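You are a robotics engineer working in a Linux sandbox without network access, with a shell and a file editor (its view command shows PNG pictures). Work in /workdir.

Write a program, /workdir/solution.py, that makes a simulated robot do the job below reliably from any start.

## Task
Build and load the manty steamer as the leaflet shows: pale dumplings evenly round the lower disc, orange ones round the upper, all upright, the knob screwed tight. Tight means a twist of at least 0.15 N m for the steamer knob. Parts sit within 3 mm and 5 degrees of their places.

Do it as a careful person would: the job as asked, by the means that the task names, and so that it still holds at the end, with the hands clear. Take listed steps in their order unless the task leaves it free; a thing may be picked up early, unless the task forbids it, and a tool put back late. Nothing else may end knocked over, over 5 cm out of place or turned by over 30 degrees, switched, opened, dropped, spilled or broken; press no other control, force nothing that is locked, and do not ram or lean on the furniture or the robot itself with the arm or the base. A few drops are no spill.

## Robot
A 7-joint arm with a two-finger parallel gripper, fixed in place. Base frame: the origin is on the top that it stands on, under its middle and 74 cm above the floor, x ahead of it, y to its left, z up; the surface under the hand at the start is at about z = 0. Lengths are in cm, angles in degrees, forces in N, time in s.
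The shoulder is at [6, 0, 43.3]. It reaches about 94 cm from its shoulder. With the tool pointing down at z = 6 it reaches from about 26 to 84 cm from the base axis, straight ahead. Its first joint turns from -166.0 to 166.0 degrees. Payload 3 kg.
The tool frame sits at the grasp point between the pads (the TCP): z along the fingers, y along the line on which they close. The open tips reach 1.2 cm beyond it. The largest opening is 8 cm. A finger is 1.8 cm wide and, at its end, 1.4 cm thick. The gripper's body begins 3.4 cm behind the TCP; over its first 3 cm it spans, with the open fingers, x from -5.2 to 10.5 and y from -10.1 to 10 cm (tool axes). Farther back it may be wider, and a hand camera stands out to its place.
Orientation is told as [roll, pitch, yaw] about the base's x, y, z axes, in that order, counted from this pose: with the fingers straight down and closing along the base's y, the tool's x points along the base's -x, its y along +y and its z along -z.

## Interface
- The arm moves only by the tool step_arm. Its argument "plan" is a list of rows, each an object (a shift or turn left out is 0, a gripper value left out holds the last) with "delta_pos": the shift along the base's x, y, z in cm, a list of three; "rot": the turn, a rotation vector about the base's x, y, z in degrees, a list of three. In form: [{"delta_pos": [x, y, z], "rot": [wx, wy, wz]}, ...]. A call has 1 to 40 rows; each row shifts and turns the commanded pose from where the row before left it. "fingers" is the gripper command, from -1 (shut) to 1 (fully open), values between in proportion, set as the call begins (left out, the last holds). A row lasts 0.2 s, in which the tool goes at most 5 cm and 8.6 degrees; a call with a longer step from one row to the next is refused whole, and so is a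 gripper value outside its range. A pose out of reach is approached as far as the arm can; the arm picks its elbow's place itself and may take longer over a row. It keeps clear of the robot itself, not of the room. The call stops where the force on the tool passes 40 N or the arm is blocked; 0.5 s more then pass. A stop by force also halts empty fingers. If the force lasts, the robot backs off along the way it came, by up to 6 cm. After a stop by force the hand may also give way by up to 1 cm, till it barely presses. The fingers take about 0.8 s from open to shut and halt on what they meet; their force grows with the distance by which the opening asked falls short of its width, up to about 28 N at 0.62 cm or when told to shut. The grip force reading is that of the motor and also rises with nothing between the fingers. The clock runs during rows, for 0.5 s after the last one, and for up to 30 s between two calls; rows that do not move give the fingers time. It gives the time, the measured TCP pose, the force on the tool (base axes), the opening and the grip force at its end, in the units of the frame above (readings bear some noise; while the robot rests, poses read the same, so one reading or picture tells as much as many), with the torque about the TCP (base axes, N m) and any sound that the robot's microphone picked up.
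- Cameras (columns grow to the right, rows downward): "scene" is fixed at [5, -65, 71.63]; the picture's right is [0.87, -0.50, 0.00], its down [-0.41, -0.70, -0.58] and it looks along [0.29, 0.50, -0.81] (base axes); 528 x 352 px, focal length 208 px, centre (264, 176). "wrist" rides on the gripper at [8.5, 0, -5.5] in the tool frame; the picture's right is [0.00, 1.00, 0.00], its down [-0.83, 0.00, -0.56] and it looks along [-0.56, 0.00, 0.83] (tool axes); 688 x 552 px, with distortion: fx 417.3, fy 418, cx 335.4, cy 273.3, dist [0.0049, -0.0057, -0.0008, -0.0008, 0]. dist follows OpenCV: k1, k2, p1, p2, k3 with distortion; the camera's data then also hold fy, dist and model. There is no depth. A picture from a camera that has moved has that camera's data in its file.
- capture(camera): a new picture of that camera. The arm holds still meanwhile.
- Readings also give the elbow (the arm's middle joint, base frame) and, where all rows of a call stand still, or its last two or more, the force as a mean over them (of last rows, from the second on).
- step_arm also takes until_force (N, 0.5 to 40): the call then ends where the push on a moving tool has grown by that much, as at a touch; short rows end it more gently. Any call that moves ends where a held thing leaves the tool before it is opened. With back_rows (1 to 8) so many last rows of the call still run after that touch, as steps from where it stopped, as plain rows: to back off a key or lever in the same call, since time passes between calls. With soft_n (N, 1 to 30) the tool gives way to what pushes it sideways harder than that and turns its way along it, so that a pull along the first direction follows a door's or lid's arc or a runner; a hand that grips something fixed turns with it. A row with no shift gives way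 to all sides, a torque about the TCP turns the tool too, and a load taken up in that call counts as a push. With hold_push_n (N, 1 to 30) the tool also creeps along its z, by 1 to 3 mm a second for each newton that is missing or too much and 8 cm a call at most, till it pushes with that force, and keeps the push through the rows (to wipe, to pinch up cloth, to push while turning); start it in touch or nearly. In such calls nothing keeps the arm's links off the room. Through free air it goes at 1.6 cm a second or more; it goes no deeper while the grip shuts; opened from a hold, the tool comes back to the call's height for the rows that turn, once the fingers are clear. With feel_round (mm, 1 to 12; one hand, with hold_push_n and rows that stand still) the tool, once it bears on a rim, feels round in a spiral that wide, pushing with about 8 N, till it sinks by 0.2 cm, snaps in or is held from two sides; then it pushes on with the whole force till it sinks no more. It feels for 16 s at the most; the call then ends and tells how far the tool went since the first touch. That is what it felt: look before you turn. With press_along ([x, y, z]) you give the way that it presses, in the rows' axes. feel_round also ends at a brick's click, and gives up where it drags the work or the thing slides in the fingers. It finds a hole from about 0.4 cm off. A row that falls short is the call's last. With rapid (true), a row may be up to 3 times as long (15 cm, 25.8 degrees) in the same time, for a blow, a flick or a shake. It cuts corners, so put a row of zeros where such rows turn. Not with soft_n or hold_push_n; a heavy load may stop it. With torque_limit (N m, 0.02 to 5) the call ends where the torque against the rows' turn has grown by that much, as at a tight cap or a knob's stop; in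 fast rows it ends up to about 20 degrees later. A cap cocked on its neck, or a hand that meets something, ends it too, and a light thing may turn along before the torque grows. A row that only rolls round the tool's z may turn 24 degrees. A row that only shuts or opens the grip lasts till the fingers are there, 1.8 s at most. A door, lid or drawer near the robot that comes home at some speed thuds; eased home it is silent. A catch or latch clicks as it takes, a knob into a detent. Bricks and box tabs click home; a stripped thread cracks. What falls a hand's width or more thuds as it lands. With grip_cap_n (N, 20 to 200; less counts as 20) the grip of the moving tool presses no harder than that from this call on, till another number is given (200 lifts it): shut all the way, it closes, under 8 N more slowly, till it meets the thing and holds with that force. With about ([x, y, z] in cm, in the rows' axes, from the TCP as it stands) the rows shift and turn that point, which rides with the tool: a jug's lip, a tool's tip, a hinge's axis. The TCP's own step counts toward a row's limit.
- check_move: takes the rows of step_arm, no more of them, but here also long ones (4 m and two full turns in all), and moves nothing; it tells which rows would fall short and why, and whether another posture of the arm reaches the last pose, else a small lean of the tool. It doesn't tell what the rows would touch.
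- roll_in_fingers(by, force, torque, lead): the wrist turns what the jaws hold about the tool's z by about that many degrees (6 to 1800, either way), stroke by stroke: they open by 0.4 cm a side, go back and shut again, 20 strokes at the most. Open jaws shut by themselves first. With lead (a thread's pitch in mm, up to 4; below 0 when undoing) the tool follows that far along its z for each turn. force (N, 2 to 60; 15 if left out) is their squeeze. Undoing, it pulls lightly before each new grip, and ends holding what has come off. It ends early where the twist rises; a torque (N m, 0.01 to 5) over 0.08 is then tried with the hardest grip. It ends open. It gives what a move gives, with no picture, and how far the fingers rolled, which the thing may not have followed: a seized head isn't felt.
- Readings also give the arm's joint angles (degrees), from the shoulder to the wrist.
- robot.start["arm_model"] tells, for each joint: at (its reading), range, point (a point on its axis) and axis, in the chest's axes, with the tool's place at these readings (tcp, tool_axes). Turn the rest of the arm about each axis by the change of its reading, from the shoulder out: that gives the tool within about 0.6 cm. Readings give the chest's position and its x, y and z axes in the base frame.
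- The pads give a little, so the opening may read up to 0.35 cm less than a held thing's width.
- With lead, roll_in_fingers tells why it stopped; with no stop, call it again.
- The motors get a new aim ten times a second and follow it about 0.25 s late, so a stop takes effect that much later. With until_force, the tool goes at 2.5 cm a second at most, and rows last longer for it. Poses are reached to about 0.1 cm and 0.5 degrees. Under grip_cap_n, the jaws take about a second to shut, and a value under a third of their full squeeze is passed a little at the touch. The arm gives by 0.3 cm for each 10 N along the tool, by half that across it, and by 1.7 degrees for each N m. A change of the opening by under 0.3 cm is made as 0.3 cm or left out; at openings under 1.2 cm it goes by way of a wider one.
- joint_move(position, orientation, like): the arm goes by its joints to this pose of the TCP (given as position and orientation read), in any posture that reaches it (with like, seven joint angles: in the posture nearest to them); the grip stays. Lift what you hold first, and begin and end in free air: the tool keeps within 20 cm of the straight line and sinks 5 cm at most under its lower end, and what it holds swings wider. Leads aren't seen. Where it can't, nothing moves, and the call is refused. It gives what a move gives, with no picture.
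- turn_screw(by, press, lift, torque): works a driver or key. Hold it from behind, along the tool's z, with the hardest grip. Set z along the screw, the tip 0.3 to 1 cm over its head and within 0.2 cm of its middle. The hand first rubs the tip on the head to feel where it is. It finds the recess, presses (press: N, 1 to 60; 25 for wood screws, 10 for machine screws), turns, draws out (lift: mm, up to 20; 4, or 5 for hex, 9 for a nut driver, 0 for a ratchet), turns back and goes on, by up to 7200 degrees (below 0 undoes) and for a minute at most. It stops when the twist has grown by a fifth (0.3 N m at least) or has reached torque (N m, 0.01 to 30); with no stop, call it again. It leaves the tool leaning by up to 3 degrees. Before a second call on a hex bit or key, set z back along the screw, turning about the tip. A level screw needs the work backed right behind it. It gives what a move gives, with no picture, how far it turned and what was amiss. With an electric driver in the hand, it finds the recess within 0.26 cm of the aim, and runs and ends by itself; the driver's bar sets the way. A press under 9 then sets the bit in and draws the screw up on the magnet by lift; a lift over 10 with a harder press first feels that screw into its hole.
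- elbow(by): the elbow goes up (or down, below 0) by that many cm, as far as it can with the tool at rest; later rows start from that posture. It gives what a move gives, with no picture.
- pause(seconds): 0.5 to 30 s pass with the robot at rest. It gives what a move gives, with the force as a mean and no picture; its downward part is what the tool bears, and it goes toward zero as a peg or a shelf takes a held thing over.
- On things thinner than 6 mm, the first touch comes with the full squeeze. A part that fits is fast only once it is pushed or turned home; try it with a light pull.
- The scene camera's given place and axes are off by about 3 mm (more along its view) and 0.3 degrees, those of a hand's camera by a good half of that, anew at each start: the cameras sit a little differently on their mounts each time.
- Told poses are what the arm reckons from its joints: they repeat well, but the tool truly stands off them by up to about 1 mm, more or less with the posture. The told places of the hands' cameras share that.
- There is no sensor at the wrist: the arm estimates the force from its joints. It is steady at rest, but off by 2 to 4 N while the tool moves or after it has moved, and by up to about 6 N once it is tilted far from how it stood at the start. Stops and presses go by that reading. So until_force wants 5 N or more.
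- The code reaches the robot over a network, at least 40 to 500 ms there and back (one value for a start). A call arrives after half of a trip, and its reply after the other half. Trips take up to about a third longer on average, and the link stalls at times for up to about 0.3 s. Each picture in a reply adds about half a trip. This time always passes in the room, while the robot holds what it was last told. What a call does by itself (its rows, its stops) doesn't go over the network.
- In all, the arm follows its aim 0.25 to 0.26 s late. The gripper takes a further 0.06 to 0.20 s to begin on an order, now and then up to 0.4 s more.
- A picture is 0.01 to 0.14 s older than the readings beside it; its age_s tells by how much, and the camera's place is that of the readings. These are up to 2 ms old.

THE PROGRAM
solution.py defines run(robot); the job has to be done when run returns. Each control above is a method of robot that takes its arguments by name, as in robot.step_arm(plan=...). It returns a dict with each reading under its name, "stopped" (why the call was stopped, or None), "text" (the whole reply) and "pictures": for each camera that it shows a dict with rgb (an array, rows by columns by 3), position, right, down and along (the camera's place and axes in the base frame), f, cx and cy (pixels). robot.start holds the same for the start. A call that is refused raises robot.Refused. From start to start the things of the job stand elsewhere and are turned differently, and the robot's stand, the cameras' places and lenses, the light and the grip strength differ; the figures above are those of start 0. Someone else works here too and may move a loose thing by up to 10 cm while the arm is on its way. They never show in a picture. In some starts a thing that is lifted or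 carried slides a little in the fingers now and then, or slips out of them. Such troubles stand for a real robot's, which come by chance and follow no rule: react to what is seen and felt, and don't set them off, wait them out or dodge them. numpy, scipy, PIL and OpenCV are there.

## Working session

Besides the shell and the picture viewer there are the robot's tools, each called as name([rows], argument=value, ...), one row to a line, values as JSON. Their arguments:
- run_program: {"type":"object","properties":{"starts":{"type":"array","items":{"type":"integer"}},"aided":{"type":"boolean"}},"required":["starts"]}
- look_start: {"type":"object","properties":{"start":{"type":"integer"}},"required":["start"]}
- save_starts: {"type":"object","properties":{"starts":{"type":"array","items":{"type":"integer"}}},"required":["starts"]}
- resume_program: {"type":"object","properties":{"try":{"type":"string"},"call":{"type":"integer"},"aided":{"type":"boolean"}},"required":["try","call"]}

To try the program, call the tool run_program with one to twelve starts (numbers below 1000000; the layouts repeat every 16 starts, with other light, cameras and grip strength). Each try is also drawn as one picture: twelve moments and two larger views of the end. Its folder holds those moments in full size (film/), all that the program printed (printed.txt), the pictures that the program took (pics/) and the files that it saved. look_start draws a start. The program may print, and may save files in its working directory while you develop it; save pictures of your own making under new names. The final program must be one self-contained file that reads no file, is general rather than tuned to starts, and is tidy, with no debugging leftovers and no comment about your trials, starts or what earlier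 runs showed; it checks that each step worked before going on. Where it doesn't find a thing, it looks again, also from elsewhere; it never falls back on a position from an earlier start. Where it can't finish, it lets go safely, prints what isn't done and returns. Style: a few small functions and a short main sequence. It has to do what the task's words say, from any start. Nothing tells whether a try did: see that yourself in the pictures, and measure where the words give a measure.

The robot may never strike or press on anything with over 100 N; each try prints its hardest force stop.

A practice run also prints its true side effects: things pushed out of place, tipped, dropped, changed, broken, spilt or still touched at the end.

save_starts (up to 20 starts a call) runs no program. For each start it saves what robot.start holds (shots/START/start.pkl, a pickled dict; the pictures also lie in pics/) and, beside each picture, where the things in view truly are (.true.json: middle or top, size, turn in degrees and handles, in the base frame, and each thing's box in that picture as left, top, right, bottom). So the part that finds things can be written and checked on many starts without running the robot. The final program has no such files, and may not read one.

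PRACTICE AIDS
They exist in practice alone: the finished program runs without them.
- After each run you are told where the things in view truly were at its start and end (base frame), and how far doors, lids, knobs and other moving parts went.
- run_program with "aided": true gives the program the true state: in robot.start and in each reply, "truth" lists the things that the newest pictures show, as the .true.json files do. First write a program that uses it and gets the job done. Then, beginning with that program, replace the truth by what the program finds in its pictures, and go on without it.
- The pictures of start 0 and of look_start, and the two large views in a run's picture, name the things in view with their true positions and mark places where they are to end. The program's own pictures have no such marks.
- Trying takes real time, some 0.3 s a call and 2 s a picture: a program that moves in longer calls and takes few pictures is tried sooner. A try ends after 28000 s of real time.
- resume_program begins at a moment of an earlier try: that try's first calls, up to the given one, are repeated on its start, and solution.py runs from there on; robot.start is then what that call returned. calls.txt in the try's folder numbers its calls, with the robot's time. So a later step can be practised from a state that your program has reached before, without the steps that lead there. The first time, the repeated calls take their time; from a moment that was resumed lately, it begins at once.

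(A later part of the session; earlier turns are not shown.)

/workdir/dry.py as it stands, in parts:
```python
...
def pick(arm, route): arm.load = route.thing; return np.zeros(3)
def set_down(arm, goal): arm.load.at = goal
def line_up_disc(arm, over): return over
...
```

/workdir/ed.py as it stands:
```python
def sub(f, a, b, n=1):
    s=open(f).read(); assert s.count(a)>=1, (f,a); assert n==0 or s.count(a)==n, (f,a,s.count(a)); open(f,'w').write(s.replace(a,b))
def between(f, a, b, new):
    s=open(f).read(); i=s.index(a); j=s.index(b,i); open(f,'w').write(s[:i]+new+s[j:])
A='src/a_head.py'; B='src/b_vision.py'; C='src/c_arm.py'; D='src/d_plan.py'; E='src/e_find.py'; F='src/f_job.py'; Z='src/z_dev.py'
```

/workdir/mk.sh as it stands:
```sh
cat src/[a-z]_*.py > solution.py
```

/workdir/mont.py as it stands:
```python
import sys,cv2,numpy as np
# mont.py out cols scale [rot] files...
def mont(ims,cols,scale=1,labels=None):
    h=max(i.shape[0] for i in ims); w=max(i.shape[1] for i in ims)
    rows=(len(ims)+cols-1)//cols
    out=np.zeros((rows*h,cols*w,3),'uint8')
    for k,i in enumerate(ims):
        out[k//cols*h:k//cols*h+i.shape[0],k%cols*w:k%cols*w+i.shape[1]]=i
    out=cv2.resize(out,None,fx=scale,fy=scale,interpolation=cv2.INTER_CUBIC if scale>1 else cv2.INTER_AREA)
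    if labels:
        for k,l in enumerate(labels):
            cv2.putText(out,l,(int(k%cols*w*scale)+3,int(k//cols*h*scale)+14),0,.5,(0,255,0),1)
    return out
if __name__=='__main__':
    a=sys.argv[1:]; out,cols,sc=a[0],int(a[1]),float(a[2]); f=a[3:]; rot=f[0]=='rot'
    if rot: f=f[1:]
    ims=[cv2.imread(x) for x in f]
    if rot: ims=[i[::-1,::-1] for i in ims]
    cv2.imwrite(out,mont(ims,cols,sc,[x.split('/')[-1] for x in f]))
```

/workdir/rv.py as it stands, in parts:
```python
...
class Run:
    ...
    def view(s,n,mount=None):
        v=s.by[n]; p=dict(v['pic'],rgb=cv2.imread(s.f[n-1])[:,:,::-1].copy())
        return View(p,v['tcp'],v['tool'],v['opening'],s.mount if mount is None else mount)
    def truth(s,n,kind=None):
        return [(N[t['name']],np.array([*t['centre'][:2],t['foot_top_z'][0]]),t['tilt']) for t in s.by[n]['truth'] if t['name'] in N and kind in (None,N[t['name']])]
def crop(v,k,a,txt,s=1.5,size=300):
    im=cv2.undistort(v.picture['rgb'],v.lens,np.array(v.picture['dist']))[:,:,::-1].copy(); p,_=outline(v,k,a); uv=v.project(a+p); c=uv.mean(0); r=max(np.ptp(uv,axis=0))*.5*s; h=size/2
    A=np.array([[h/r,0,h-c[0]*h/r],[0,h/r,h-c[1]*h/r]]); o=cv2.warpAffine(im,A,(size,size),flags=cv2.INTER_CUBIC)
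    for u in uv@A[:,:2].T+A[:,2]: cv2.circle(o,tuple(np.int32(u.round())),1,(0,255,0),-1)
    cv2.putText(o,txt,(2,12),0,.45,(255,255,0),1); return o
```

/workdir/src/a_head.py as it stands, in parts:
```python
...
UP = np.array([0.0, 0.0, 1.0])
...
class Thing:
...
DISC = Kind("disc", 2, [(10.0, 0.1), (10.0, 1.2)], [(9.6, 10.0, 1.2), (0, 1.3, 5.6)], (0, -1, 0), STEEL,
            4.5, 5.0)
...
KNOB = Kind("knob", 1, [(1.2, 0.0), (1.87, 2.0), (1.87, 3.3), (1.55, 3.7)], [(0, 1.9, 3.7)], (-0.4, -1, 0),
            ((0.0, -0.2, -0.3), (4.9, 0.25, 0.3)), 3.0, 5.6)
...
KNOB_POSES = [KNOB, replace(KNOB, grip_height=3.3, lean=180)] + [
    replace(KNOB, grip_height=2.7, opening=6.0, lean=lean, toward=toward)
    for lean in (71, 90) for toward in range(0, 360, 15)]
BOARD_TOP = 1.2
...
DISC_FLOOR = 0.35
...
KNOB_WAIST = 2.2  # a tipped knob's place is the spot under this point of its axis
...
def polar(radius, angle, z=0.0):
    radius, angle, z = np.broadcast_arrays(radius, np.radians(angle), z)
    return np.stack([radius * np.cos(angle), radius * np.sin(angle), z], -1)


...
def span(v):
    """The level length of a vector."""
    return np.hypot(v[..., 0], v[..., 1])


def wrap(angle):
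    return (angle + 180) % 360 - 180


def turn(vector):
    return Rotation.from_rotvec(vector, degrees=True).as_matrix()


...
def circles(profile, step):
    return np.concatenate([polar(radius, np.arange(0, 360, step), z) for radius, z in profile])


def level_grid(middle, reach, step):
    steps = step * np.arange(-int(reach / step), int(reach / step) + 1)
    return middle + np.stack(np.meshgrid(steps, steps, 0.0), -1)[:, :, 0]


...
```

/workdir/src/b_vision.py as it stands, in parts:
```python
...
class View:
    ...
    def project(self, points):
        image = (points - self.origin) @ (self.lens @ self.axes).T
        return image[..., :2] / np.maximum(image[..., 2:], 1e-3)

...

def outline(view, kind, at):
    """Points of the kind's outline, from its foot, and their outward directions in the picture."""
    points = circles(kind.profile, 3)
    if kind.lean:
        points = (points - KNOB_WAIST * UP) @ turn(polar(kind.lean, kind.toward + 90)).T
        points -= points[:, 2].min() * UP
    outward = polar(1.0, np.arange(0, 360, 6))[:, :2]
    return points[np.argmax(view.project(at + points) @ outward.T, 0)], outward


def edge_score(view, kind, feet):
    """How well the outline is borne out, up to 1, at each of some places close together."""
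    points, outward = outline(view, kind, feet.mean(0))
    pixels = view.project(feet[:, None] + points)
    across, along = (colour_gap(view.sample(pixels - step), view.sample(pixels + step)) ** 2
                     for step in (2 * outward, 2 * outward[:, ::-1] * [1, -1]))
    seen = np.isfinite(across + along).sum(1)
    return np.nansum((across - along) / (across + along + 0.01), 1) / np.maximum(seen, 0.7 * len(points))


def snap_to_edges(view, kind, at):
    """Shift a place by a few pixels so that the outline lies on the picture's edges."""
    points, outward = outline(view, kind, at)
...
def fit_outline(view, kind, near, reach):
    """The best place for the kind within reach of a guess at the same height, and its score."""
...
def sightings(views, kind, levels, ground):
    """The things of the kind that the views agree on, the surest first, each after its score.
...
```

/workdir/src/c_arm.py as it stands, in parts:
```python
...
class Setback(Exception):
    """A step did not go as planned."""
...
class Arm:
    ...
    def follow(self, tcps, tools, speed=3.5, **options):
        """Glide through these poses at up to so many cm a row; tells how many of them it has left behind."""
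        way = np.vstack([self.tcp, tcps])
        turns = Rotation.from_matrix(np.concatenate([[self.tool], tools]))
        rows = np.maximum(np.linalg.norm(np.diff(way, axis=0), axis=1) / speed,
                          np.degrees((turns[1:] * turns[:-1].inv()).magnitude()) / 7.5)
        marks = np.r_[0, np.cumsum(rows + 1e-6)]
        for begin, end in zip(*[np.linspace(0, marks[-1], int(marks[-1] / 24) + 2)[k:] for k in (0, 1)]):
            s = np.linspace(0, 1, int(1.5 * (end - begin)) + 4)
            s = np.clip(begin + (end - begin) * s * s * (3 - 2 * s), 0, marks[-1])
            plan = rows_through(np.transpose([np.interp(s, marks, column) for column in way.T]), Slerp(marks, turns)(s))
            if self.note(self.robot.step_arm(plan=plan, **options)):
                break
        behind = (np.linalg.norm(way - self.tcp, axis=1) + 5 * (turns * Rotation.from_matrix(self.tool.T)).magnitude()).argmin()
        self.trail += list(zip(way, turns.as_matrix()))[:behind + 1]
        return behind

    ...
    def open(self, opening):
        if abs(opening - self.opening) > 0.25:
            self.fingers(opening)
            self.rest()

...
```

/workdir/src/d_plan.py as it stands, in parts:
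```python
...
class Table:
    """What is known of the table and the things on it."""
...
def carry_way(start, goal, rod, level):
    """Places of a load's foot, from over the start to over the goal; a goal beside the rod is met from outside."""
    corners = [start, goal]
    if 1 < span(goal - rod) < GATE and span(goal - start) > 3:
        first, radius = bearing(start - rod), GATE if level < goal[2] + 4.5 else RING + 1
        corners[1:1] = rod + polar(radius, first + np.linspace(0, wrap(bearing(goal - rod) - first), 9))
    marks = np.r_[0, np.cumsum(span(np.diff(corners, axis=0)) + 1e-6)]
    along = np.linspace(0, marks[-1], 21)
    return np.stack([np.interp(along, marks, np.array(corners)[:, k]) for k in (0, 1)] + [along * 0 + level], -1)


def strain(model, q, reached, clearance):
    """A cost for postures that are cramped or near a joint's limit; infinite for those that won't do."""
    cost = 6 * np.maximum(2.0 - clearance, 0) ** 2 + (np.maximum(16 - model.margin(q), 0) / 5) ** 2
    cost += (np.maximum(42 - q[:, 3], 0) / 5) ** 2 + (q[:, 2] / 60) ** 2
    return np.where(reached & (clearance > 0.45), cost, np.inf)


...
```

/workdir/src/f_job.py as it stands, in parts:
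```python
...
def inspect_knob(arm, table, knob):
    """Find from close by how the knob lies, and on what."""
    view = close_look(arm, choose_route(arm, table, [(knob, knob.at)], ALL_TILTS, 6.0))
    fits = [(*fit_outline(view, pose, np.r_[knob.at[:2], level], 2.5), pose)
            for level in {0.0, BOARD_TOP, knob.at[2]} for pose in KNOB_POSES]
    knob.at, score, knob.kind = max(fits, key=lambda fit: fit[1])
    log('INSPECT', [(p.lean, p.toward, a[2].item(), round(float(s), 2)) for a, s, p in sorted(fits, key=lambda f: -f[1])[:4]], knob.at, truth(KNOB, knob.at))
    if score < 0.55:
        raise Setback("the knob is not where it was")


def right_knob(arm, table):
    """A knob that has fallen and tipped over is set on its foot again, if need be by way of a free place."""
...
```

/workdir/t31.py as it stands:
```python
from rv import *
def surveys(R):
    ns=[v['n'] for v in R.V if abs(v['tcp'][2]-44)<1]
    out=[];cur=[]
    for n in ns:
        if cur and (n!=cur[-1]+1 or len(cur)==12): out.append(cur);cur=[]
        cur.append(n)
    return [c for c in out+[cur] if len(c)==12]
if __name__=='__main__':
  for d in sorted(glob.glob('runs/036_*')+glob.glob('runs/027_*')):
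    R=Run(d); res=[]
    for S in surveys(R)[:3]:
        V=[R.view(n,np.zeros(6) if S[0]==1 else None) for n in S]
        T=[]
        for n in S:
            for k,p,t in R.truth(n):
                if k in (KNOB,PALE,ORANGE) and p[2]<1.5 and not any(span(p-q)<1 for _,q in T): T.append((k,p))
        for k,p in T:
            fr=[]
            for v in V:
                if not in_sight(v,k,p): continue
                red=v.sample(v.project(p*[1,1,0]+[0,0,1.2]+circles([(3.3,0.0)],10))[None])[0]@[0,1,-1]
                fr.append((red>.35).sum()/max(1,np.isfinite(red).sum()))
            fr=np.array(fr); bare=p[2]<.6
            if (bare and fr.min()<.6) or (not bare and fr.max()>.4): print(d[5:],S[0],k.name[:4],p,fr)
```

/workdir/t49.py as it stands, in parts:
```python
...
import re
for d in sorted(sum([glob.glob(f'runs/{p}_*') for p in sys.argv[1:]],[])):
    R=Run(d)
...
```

```bash
cd /workdir && cat > t50.py <<'E'
from rv import *
import re
ims=[]
for d in sorted(glob.glob(f'runs/{sys.argv[1]}_*')):
    R=Run(d)
    for l in open(d+'/printed.txt'):
        m=re.match(r'\[\d+/(\d+)\] INSPECT \[\((.*?)\),.*\] \[(.*)\] \[(.*)\]',l)
        if not m: continue
        lean,tow,z,s=eval(m.group(2)); n=int(m.group(1))
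        if s>float(sys.argv[2]): continue
        k=[k for k in KNOB_POSES if k.lean==lean and k.toward==tow][0]; a=np.array([float(x) for x in m.group(3).split()])
        ims.append(crop(R.view(n),k,a,f'{d[14:]}:{n} {lean} {tow} {z} {s}',1.9,260))
cv2.imwrite('v/c.png',mont(ims[:20],5,1))
E
python t50.py 046 0.8
```

```text
(no output)
```

View /workdir/v/c.png

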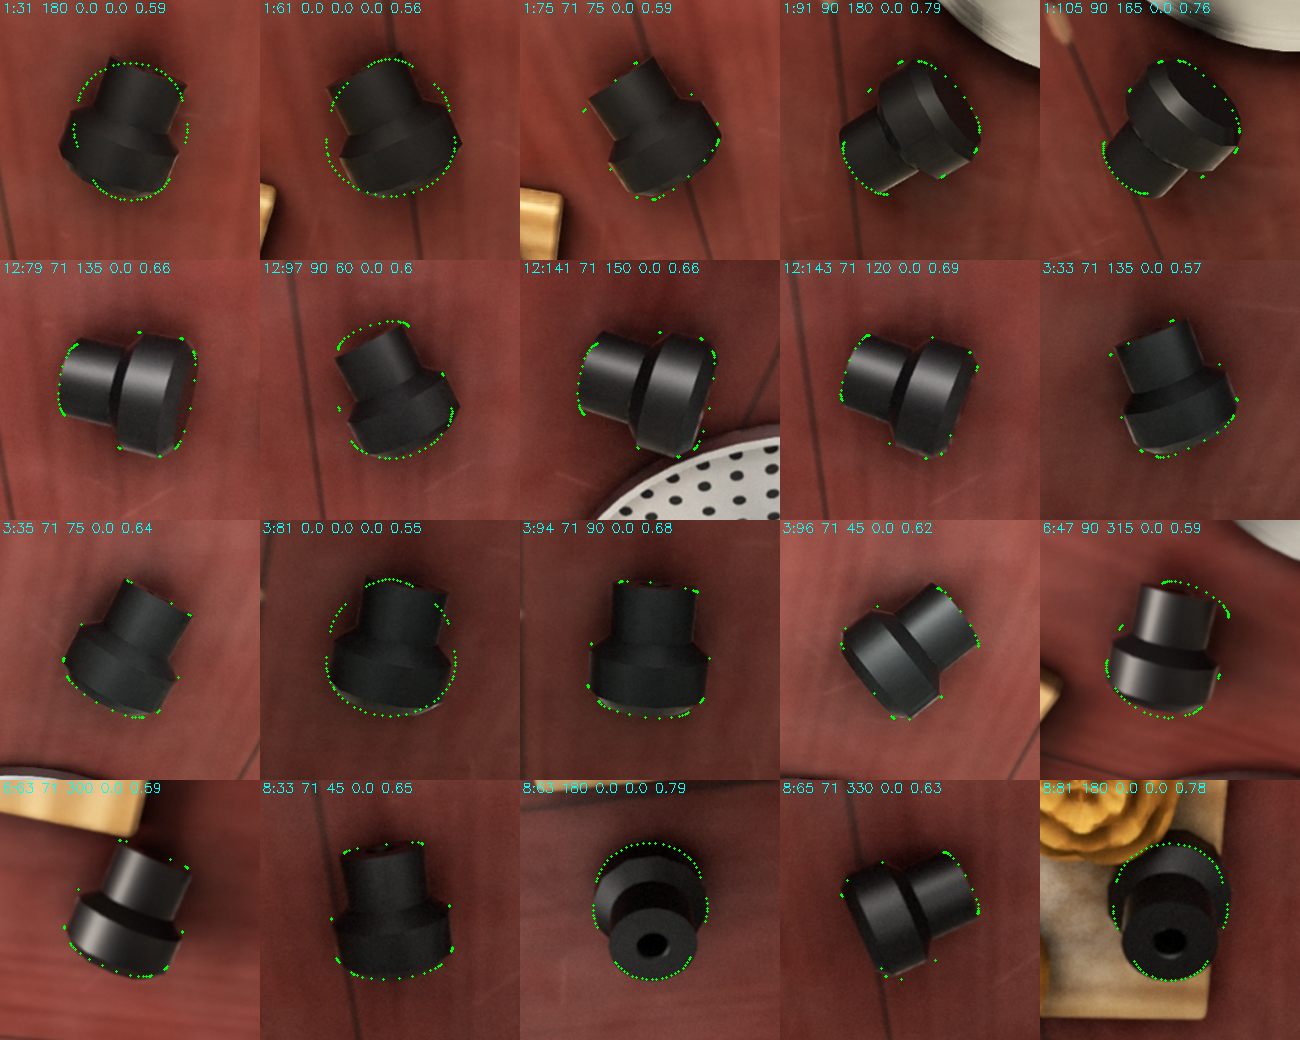

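```bash
cd /workdir && cat > t51.py <<'E'
from rv import *
import rv, re, multiprocessing as mp
old=rv.outline
def even(view, kind, at):
    points = circles(kind.profile, 3)
    outward = polar(1.0, np.arange(0, 360, 6))[:, :2]
    if not kind.lean: return old(view,kind,at)
    height = points[:, 2]
    points = (points - KNOB_WAIST * UP) @ turn(polar(kind.lean, kind.toward + 90)).T
    points -= points[:, 2].min() * UP
    pixels = view.project(at + points)
    corners = np.argmax(pixels @ outward.T, 0)
    loop = np.r_[0:60, 0]
    marks = np.r_[0, np.cumsum(span(np.diff(pixels[corners[loop]], axis=0)) + 1e-6)]
    table = np.c_[points[corners], outward, height[corners]][loop]
    t = np.transpose([np.interp(np.linspace(0, marks[-1], 80, endpoint=False), marks, c) for c in table.T])
    t = t[np.abs(t[:, 5] - 1) > 0.85]
    return t[:, :3], t[:, 3:5]
def poses(step): return KNOB_POSES[:2]+[replace(KNOB,lean=l,toward=t) for l in (71,90) for t in np.arange(0,360,step).tolist()]
def one(a):
    d,n,at=a; R=Run(d); v=R.view(n); T=R.truth(n,KNOB)[0]; out=[]
    for f,step in ((old,15),(old,5),(even,15),(even,7.5)):
        rv.outline=f
        fits=sorted([(*fit_outline(v,pose,np.r_[at[:2],level],1.2),pose) for level in (0.0,1.2) for pose in poses(step)],key=lambda f:-f[1])
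        cls=lambda l: 0 if l<30 else 2 if l>130 else 1
        z=1.2*(T[1][2]>1)
        good=[f for f in fits if cls(f[2].lean)==cls(T[2]) and f[0][2]==z][0]
        bad=[f for f in fits if cls(f[2].lean)!=cls(T[2]) or f[0][2]!=z or abs(wrap(f[2].toward-good[2].toward))>40][0]
        out.append(f'{good[2].toward:5.0f} {good[1]:.2f}/{bad[1]:.2f}{"!" if bad[1]>good[1]-.03 else " "}')
    return d[10:],n,T[2],*out
J=[]
for d in sorted(glob.glob(f'runs/046_*')):
    for l in open(d+'/printed.txt'):
        m=re.match(r'\[\d+/(\d+)\] INSPECT \[\((.*?)\),.*\] \[(.*)\] \[(.*)\]',l)
        if m and (float(m.group(4).split()[3])>5 or len(J)%5==0): J.append((d,int(m.group(1)),np.array([float(x) for x in m.group(4).split()[:3]])))
with mp.Pool(3) as P:
    for r in P.imap(one,J): print(*r)
E
nproc; time python t51.py
```

```text
2
tart1 17 0     0 0.91/0.64      0 0.91/0.66      0 0.91/0.69      0 0.91/0.69 
tart1 31 71    30 0.52/0.57!    25 0.71/0.57     30 0.70/0.53     22 0.79/0.53 
tart1 59 180     0 0.88/0.67      0 0.88/0.70      0 0.88/0.70      0 0.88/0.73 
tart1 61 71   210 0.53/0.56!    65 0.66/0.56     60 0.78/0.56     60 0.78/0.56 
tart1 75 71    75 0.59/0.53     75 0.59/0.53     60 0.80/0.52     60 0.80/0.52 
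tart1 77 0     0 0.88/0.68      0 0.88/0.68      0 0.88/0.66      0 0.88/0.66 
tart1 91 90   180 0.80/0.56    170 0.81/0.56    165 0.82/0.56    172 0.84/0.56 
tart1 105 90   165 0.75/0.60    170 0.82/0.60    165 0.77/0.57    172 0.86/0.57 
tart12 31 180     0 0.85/0.68      0 0.85/0.68      0 0.85/0.71      0 0.85/0.71 
tart12 33 71   225 0.88/0.77    220 0.89/0.77    225 0.88/0.78    225 0.88/0.78 
tart12 47 71   270 0.83/0.58    275 0.84/0.63    270 0.87/0.54    270 0.87/0.54 
tart12 61 71   255 0.89/0.60    255 0.89/0.60    255 0.86/0.60    255 0.86/0.60 
tart12 77 180     0 0.86/0.68      0 0.86/0.68      0 0.86/0.68      0 0.86/0.72 
tart12 79 71   135 0.67/0.54    140 0.71/0.56    135 0.79/0.56    135 0.79/0.56 
tart12 95 180     0 0.87/0.68      0 0.87/0.68      0 0.87/0.69      0 0.87/0.69 
tart12 97 71    60 0.60/0.53     60 0.60/0.54     75 0.80/0.53     75 0.80/0.56 
tart12 141 74   150 0.66/0.51    145 0.74/0.62    150 0.76/0.51    142 0.80/0.51 
tart12 143 71   120 0.69/0.54    125 0.75/0.58    120 0.82/0.50    120 0.82/0.52 
tart3 31 180     0 0.86/0.67      0 0.86/0.70      0 0.83/0.69      0 0.83/0.69 
tart3 33 72   135 0.53/0.57!   125 0.61/0.57    135 0.72/0.57    128 0.81/0.57 
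tart3 35 72    75 0.65/0.57     75 0.65/0.57     75 0.83/0.57     75 0.83/0.57 
tart3 79 180     0 0.86/0.65      0 0.86/0.70      0 0.87/0.69      0 0.87/0.69 
tart3 81 71    90 0.52/0.55!    95 0.58/0.55!    90 0.73/0.55     90 0.73/0.55 
tart3 94 71    90 0.69/0.51     90 0.69/0.51     90 0.71/0.51     90 0.71/0.51 
tart3 96 71    45 0.63/0.51     45 0.63/0.56     45 0.77/0.53     52 0.83/0.53 
tart3 98 0     0 0.91/0.76      0 0.91/0.76      0 0.91/0.71      0 0.91/0.71 
tart6 31 74   105 0.83/0.65    105 0.83/0.65    105 0.86/0.58    105 0.86/0.58 
tart6 47 71   315 0.58/0.58!   310 0.64/0.58    330 0.72/0.58    322 0.76/0.58 
tart6 63 71   300 0.56/0.48    295 0.68/0.48    300 0.70/0.49    292 0.74/0.49 
tart6 79 71   285 0.88/0.62    285 0.88/0.62    285 0.89/0.62    285 0.89/0.62 
tart6 81 0     0 0.90/0.69      0 0.90/0.69      0 0.90/0.71      0 0.90/0.71 
tart6 95 180     0 0.89/0.67      0 0.89/0.68      0 0.89/0.69      0 0.89/0.69 
tart6 97 71   120 0.85/0.68    125 0.87/0.68    120 0.85/0.68    128 0.86/0.68 
tart8 31 180     0 0.83/0.64      0 0.83/0.64      0 0.80/0.63      0 0.80/0.64 
tart8 33 74    45 0.67/0.54     50 0.67/0.54     45 0.74/0.53     45 0.74/0.53 
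tart8 35 0     0 0.89/0.61      0 0.89/0.67      0 0.89/0.74      0 0.89/0.74 
tart8 63 180     0 0.79/0.61      0 0.79/0.65      0 0.80/0.59      0 0.80/0.61 
tart8 65 74   330 0.63/0.48    320 0.75/0.51    330 0.80/0.56    322 0.84/0.56 
tart8 81 180     0 0.70/0.78!     0 0.70/0.78!     0 0.70/0.77!     0 0.70/0.77!
tart8 95 180     0 0.70/0.76!     0 0.70/0.77!     0 0.68/0.75!     0 0.68/0.77!
tart8 109 180     0 0.70/0.79!     0 0.70/0.79!     0 0.70/0.79!     0 0.70/0.79!
real	2m53.573s
user	5m25.540s
sys	0m0.591s
```

```bash
cd /workdir && python - <<'E'
from ed import *
between(B,'def outline(','def edge_score','''def outline(view, kind, at):
    """Points of the kind's outline, from its foot, and their outward directions in the picture."""
    if kind.lean:
        return tipped_outline(view, kind, at)
    points = circles(kind.profile, 3)
    outward = polar(1.0, np.arange(0, 360, 6))[:, :2]
    return points[np.argmax(view.project(at + points) @ outward.T, 0)], outward


def tipped_outline(view, kind, at):
    """A tipped knob shows corners, so its points are spread evenly; the hollow of its neck is left out."""
    upright = circles(kind.profile, 3)
    points = (upright - KNOB_WAIST * UP) @ turn(polar(kind.lean, kind.toward + 90)).T
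    points -= points[:, 2].min() * UP
    pixels, outward = view.project(at + points), polar(1.0, np.arange(0, 361, 6))[:, :2]
    corners = np.argmax(pixels @ outward.T, 0)
    even = spread(np.c_[pixels[corners], points[corners], outward, upright[corners, 2]], 80)
    even = even[np.abs(even[:, 7] - 1) > 0.85]
    return even[:, 2:5], even[:, 5:7]


''')
sub(A,'''def level_grid(''','''def between(rows, marks, where):
    """What lies at some places between rows of numbers that stand at these marks."""
    return np.transpose([np.interp(where, marks, column) for column in np.transpose(rows)])


def spread(corners, count):
    """So many points at even level distances along a broken line."""
    marks = np.r_[0, np.cumsum(span(np.diff(corners, axis=0)) + 1e-6)]
    return between(corners, marks, np.linspace(0, marks[-1], count))


def level_grid(''')
sub(C,'np.transpose([np.interp(s, marks, column) for column in way.T])','between(way, marks, s)')
between(D,'    marks = np.r_[0, np.cumsum(span(np.diff(corners','\n\ndef strain','''    return spread(corners, 21) * [1, 1, 0] + level * UP
''')
sub(F,'''    knob.at, score, knob.kind = max(fits, key=lambda fit: fit[1])
''','''    knob.at, score, knob.kind = max(fits, key=lambda fit: fit[1] + 0.1 * (fit[0][2] == knob.at[2]))
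''')
sub(F,'if score < 0.55:\n        raise Setback("the knob is not','if score < 0.6:\n        raise Setback("the knob is not')
E
cat > t52.py <<'E'
# knob sightings in all surveys
from t31 import *
import multiprocessing as mp
def one(a):
    d,i=a; R=Run(d); SS=surveys(R)
    if i>=len(SS): return
    S=SS[i]; V=[R.view(n,np.zeros(6) if S[0]==1 else None) for n in S]
    T=[]
    for n in S:
        for k,p,t in R.truth(n):
            if not any(k is kk and np.linalg.norm(p-q)<1 for kk,q,_ in T): T.append((k,p,t))
    K=[(p,t) for k,p,t in T if k is KNOB]
    if K and K[0][0][2]>10: return
    tb=Table(); tb.things=[Thing(DISC,p) for k,p,t in T if k is DISC]; t0=time.time()
    f=sightings(V,KNOB,[BOARD_TOP]+[t.at[2]+DISC_FLOOR for t in tb.things if t.at[2]>5],tb.ground)
    r=lambda s,t:(round(float(s),2),t.kind.lean,t.at.round().tolist())
    good=[r(s,t) for s,t in f if K and span(t.at-K[0][0])<2.5][:1]; bad=[r(s,t) for s,t in f if not(K and span(t.at-K[0][0])<2.5)][:1]
    return d[5:],S[0],K[0][1] if K else None,good,bad,f'{time.time()-t0:.0f}s'
if __name__=='__main__':
  jobs=[(d,i) for p in sys.argv[2:] for d in sorted(glob.glob(f'runs/{p}_*')) for i in range(int(sys.argv[1]))]
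  with mp.Pool(2) as P:
    for r in P.imap(one,jobs):
        if r: print(*r,flush=True)
E
(python t52.py 7 046 > o1.txt; python t52.py 2 043 042 > o2.txt) ; cat o1.txt o2.txt | cut -c1-150
```

```text
046_start1 1 0 [(0.92, 0.0, [49.0, -32.0, 0.0])] [(0.45, 0.0, [54.0, -16.0, 1.0])] 8s
046_start1 19 71 [(0.79, 71, [36.0, -42.0, 0.0])] [(0.42, 0.0, [54.0, -17.0, 1.0])] 8s
046_start1 33 0 [(0.92, 0.0, [32.0, -40.0, 0.0])] [(0.47, 180, [55.0, -16.0, 1.0])] 8s
046_start1 47 180 [(0.93, 0.0, [43.0, -26.0, 0.0])] [(0.45, 0.0, [54.0, -17.0, 1.0])] 8s
046_start1 63 71 [(0.78, 71, [47.0, -38.0, 0.0])] [(0.46, 180, [55.0, -16.0, 1.0])] 12s
046_start1 79 90 [(0.84, 90, [66.0, -15.0, 1.0])] [(0.47, 0.0, [54.0, -17.0, 1.0])] 7s
046_start1 93 90 [(0.82, 90, [66.0, -14.0, 0.0])] [(0.44, 0.0, [54.0, -17.0, 1.0])] 6s
046_start12 1 0 [(0.91, 0.0, [50.0, -34.0, 0.0])] [(0.46, 180, [55.0, -17.0, 1.0])] 8s
046_start12 19 180 [(0.92, 0.0, [44.0, -23.0, 0.0])] [(0.47, 0.0, [55.0, -18.0, 1.0])] 8s
046_start12 35 71 [(0.81, 71, [44.0, -38.0, 0.0])] [(0.45, 180, [55.0, -18.0, 1.0])] 6s
046_start12 49 71 [(0.82, 71, [41.0, -39.0, 0.0])] [(0.45, 180, [55.0, -18.0, 1.0])] 10s
046_start12 65 180 [(0.9, 0.0, [49.0, -32.0, 0.0])] [(0.45, 0.0, [55.0, -18.0, 1.0])] 10s
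046_start12 83 180 [(0.85, 0.0, [31.0, -48.0, 0.0])] [(0.45, 0.0, [55.0, -18.0, 1.0])] 5s
046_start12 101 0 [(0.93, 0.0, [42.0, -36.0, 0.0])] [(0.45, 0.0, [55.0, -18.0, 1.0])] 5s
046_start13 1 0 [(0.91, 0.0, [53.0, -38.0, 0.0])] [] 5s
046_start13 19 90 [] [(0.36, 71, [8.0, 24.0, 0.0])] 3s
046_start13 31 90 [] [(0.38, 90, [88.0, 9.0, 1.0])] 3s
046_start13 43 90 [] [(0.35, 0.0, [14.0, -9.0, 0.0])] 5s
046_start13 55 90 [] [] 1s
046_start13 67 90 [] [(0.29, 90, [56.0, -18.0, 1.0])] 3s
046_start13 79 90 [] [(0.42, 71, [86.0, 9.0, 1.0])] 5s
046_start3 1 0 [(0.93, 0.0, [58.0, 8.0, 0.0])] [(0.42, 71, [54.0, 24.0, 1.0])] 7s
046_start3 19 180 [(0.91, 0.0, [36.0, 26.0, 0.0])] [] 3s
046_start3 39 0 [(0.92, 0.0, [48.0, 35.0, 0.0])] [] 3s
046_start3 53 0 [(0.94, 0.0, [39.0, 39.0, 0.0])] [] 3s
046_start3 67 180 [(0.92, 0.0, [56.0, 11.0, 0.0])] [] 7s
046_start3 82 71 [(0.81, 71, [41.0, 38.0, 0.0])] [] 3s
046_start3 100 0 [(0.92, 0.0, [52.0, 22.0, 1.0])] [] 5s
046_start6 1 0 [(0.93, 0.0, [48.0, -36.0, 0.0])] [(0.47, 0.0, [56.0, -19.0, 1.0])] 6s
046_start6 19 74 [(0.8, 71, [37.0, -39.0, 0.0])] [(0.45, 0.0, [56.0, -19.0, 1.0])] 8s
046_start6 35 71 [(0.74, 71, [64.0, -30.0, 0.0])] [(0.46, 0.0, [56.0, -19.0, 1.0])] 18s
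046_start6 51 71 [(0.75, 71, [44.0, -29.0, 0.0])] [(0.45, 0.0, [56.0, -19.0, 1.0])] 10s
046_start6 67 71 [(0.75, 90, [48.0, -44.0, 0.0])] [(0.44, 0.0, [56.0, -19.0, 1.0])] 10s
046_start6 83 180 [(0.77, 0.0, [52.0, -46.0, 0.0])] [(0.46, 0.0, [56.0, -19.0, 1.0])] 9s
046_start8 1 0 [(0.92, 0.0, [39.0, -33.0, 0.0])] [(0.36, 0.0, [52.0, -18.0, 1.0])] 5s
046_start8 19 180 [(0.9, 0.0, [32.0, -37.0, 0.0])] [(0.38, 71, [9.0, 24.0, 0.0])] 10s
046_start8 37 0 [(0.9, 0.0, [45.0, -38.0, 0.0])] [(0.33, 0.0, [52.0, -18.0, 1.0])] 9s
046_start8 51 180 [(0.91, 0.0, [34.0, -35.0, 0.0])] [(0.32, 90, [39.0, 7.0, 0.0])] 9s
046_start8 69 180 [(0.74, 0.0, [55.0, -40.0, 1.0])] [(0.32, 71, [10.0, -13.0, 1.0])] 7s
046_start8 83 180 [(0.75, 180, [55.0, -40.0, 1.0])] [(0.32, 0.0, [52.0, -18.0, 1.0])] 7s
046_start8 97 180 [(0.76, 180, [55.0, -40.0, 1.0])] [(0.39, 71, [8.0, 24.0, 0.0])] 11s
043_start11 1 0 [(0.92, 0.0, [42.0, -37.0, 0.0])] [] 6s
043_start12 1 0 [(0.91, 0.0, [50.0, -34.0, 0.0])] [(0.43, 0.0, [55.0, -18.0, 1.0])] 6s
043_start12 48 0 [(0.92, 0.0, [50.0, -34.0, 0.0])] [] 7s
043_start18 1 0 [(0.92, 0.0, [48.0, 7.0, 0.0])] [(0.39, 0.0, [53.0, 27.0, 1.0])] 5s
043_start18 48 0 [(0.91, 0.0, [48.0, 7.0, 0.0])] [(0.4, 0.0, [56.0, 34.0, 3.0])] 6s
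043_start25 1 0 [(0.92, 0.0, [60.0, 7.0, 0.0])] [(0.47, 0.0, [52.0, 26.0, 1.0])] 8s
043_start29 1 0 [(0.91, 0.0, [53.0, -38.0, 0.0])] [(0.5, 0.0, [56.0, -18.0, 1.0])] 9s
043_start29 36 0 [(0.92, 0.0, [53.0, -38.0, 0.0])] [] 5s
043_start32 1 0 [(0.9, 0.0, [41.0, -31.0, 0.0])] [(0.36, 0.0, [52.0, -19.0, 1.0])] 5s
043_start32 26 0 [(0.9, 0.0, [42.0, -31.0, 0.0])] [] 3s
043_start33 1 0 [(0.92, 0.0, [49.0, -32.0, 0.0])] [(0.44, 0.0, [55.0, -16.0, 1.0])] 6s
043_start33 19 0 [(0.92, 0.0, [49.0, -32.0, 0.0])] [(0.44, 0.0, [55.0, -16.0, 1.0])] 5s
043_start34 1 0 [(0.92, 0.0, [49.0, 7.0, 0.0])] [(0.42, 71, [32.0, 66.0, 1.0])] 8s
043_start35 1 0 [(0.93, 0.0, [58.0, 8.0, 0.0])] [(0.45, 0.0, [54.0, 23.0, 1.0])] 5s
043_start35 51 0 [(0.77, 0.0, [64.0, 9.0, 0.0])] [] 8s
043_start39 1 0 [(0.93, 0.0, [28.0, 9.0, 0.0])] [] 3s
043_start39 35 0 [(0.93, 0.0, [27.0, 9.0, 0.0])] [] 3s
043_start42 1 0 [(0.88, 0.0, [18.0, 10.0, 0.0])] [(0.51, 0.0, [64.0, 7.0, 1.0])] 11s
043_start42 39 0 [(0.93, 0.0, [48.0, 24.0, 0.0])] [(0.45, 71, [77.0, -6.0, 1.0])] 6s
043_start45 1 0 [(0.93, 0.0, [53.0, -38.0, 0.0])] [(0.3, 90, [3.0, 26.0, 1.0])] 7s
042_start11 1 0 [(0.91, 0.0, [42.0, -37.0, 0.0])] [] 5s
042_start11 69 0 [(0.91, 0.0, [42.0, -37.0, 0.0])] [] 9s
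042_start12 1 0 [(0.92, 0.0, [50.0, -34.0, 0.0])] [(0.45, 0.0, [55.0, -18.0, 1.0])] 7s
042_start12 19 0 [(0.92, 0.0, [50.0, -34.0, 0.0])] [(0.43, 0.0, [55.0, -18.0, 1.0])] 6s
042_start15 1 0 [(0.92, 0.0, [51.0, 5.0, 0.0])] [(0.31, 90, [51.0, 24.0, 1.0])] 5s
042_start15 32 0 [(0.93, 0.0, [52.0, 5.0, 0.0])] [(0.37, 71, [10.0, 24.0, 0.0])] 5s
042_start16 1 0 [(0.91, 0.0, [42.0, -31.0, 0.0])] [] 3s
042_start16 60 0 [(0.9, 0.0, [42.0, -31.0, 0.0])] [] 4s
042_start18 1 0 [(0.92, 0.0, [48.0, 7.0, 0.0])] [(0.42, 0.0, [53.0, 27.0, 1.0])] 5s
042_start18 53 0 [(0.91, 0.0, [48.0, 7.0, 0.0])] [(0.37, 71, [10.0, 23.0, 0.0])] 7s
042_start19 1 0 [(0.93, 0.0, [58.0, 8.0, 0.0])] [(0.47, 0.0, [54.0, 23.0, 1.0])] 6s
042_start20 1 0 [(0.94, 0.0, [54.0, 6.0, 0.0])] [(0.43, 71, [34.0, 67.0, 1.0])] 8s
042_start21 1 0 [(0.92, 0.0, [42.0, -29.0, 0.0])] [(0.42, 90, [41.0, 10.0, 0.0])] 6s
042_start22 1 0 [(0.93, 0.0, [48.0, -36.0, 0.0])] [(0.48, 0.0, [56.0, -19.0, 1.0])] 7s
042_start23 1 0 [(0.94, 0.0, [27.0, 9.0, 0.0])] [] 3s
042_start23 67 0 [(0.93, 0.0, [64.0, 9.0, 0.0])] [(0.41, 71, [42.0, -5.0, 8.0])] 11s
042_start24 1 0 [(0.92, 0.0, [39.0, -33.0, 0.0])] [(0.34, 0.0, [13.0, 19.0, 0.0])] 4s
042_start24 50 0 [(0.92, 0.0, [39.0, -33.0, 0.0])] [] 6s
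042_start27 1 0 [(0.91, 0.0, [42.0, -37.0, 0.0])] [(0.48, 0.0, [54.0, -18.0, 1.0])] 6s
042_start27 65 0 [(0.93, 0.0, [42.0, -37.0, 0.0])] [(0.4, 71, [9.0, 24.0, 0.0])] 16s
```

```bash
cd /workdir && sh mk.sh && python -c "import solution" && python - <<'E'
s=open('dry.py').read()
s=s.replace("def set_down(arm, goal)","def right_knob(*a): pass\nSTEPS[5] = ('x', right_knob)\ndef set_down(arm, goal)")
open('dry.py','w').write(s)
E
python dry.py 3 7 | cut -c1-400
```

```text
3 14 di:t56h-15>-60l22c11 pa:t-10h165>60l8c7 pa:t-10h-60>-15l8c14 pa:t-28h-150>143l8c12 pa:t37h60>90l8c13 pa:t-28h-165>-150l8c32 di:t50h-112>-60l22c9 or:t10h15>30l12c5 or:t10h105>105l12c11 or:t30h-135>-52l12c10 or:t20h142>172l12c13 or:t-20h30>60l12c20 kn:t0h105>120l21c6 12s
7 14 di:t56h-83>-52l22c11 pa:t-10h-172>105l8c9 pa:t-10h0>-112l8c10 pa:t0h90>150l12c34 pa:t-10h135>30l13c21 pa:t-10h-158>172l8c11 di:t50h-15>22l22c6 or:t37h-60>-142l12c15 or:t37h-75>128l12c20 or:t20h-60>-75l12c10 or:t37h-128>60l12c13 or:t37h-60>-8l12c21 NO-kn kn*34,-30:t30h82>38l14c12 kn:t0h-8>30l21c7 16s
```

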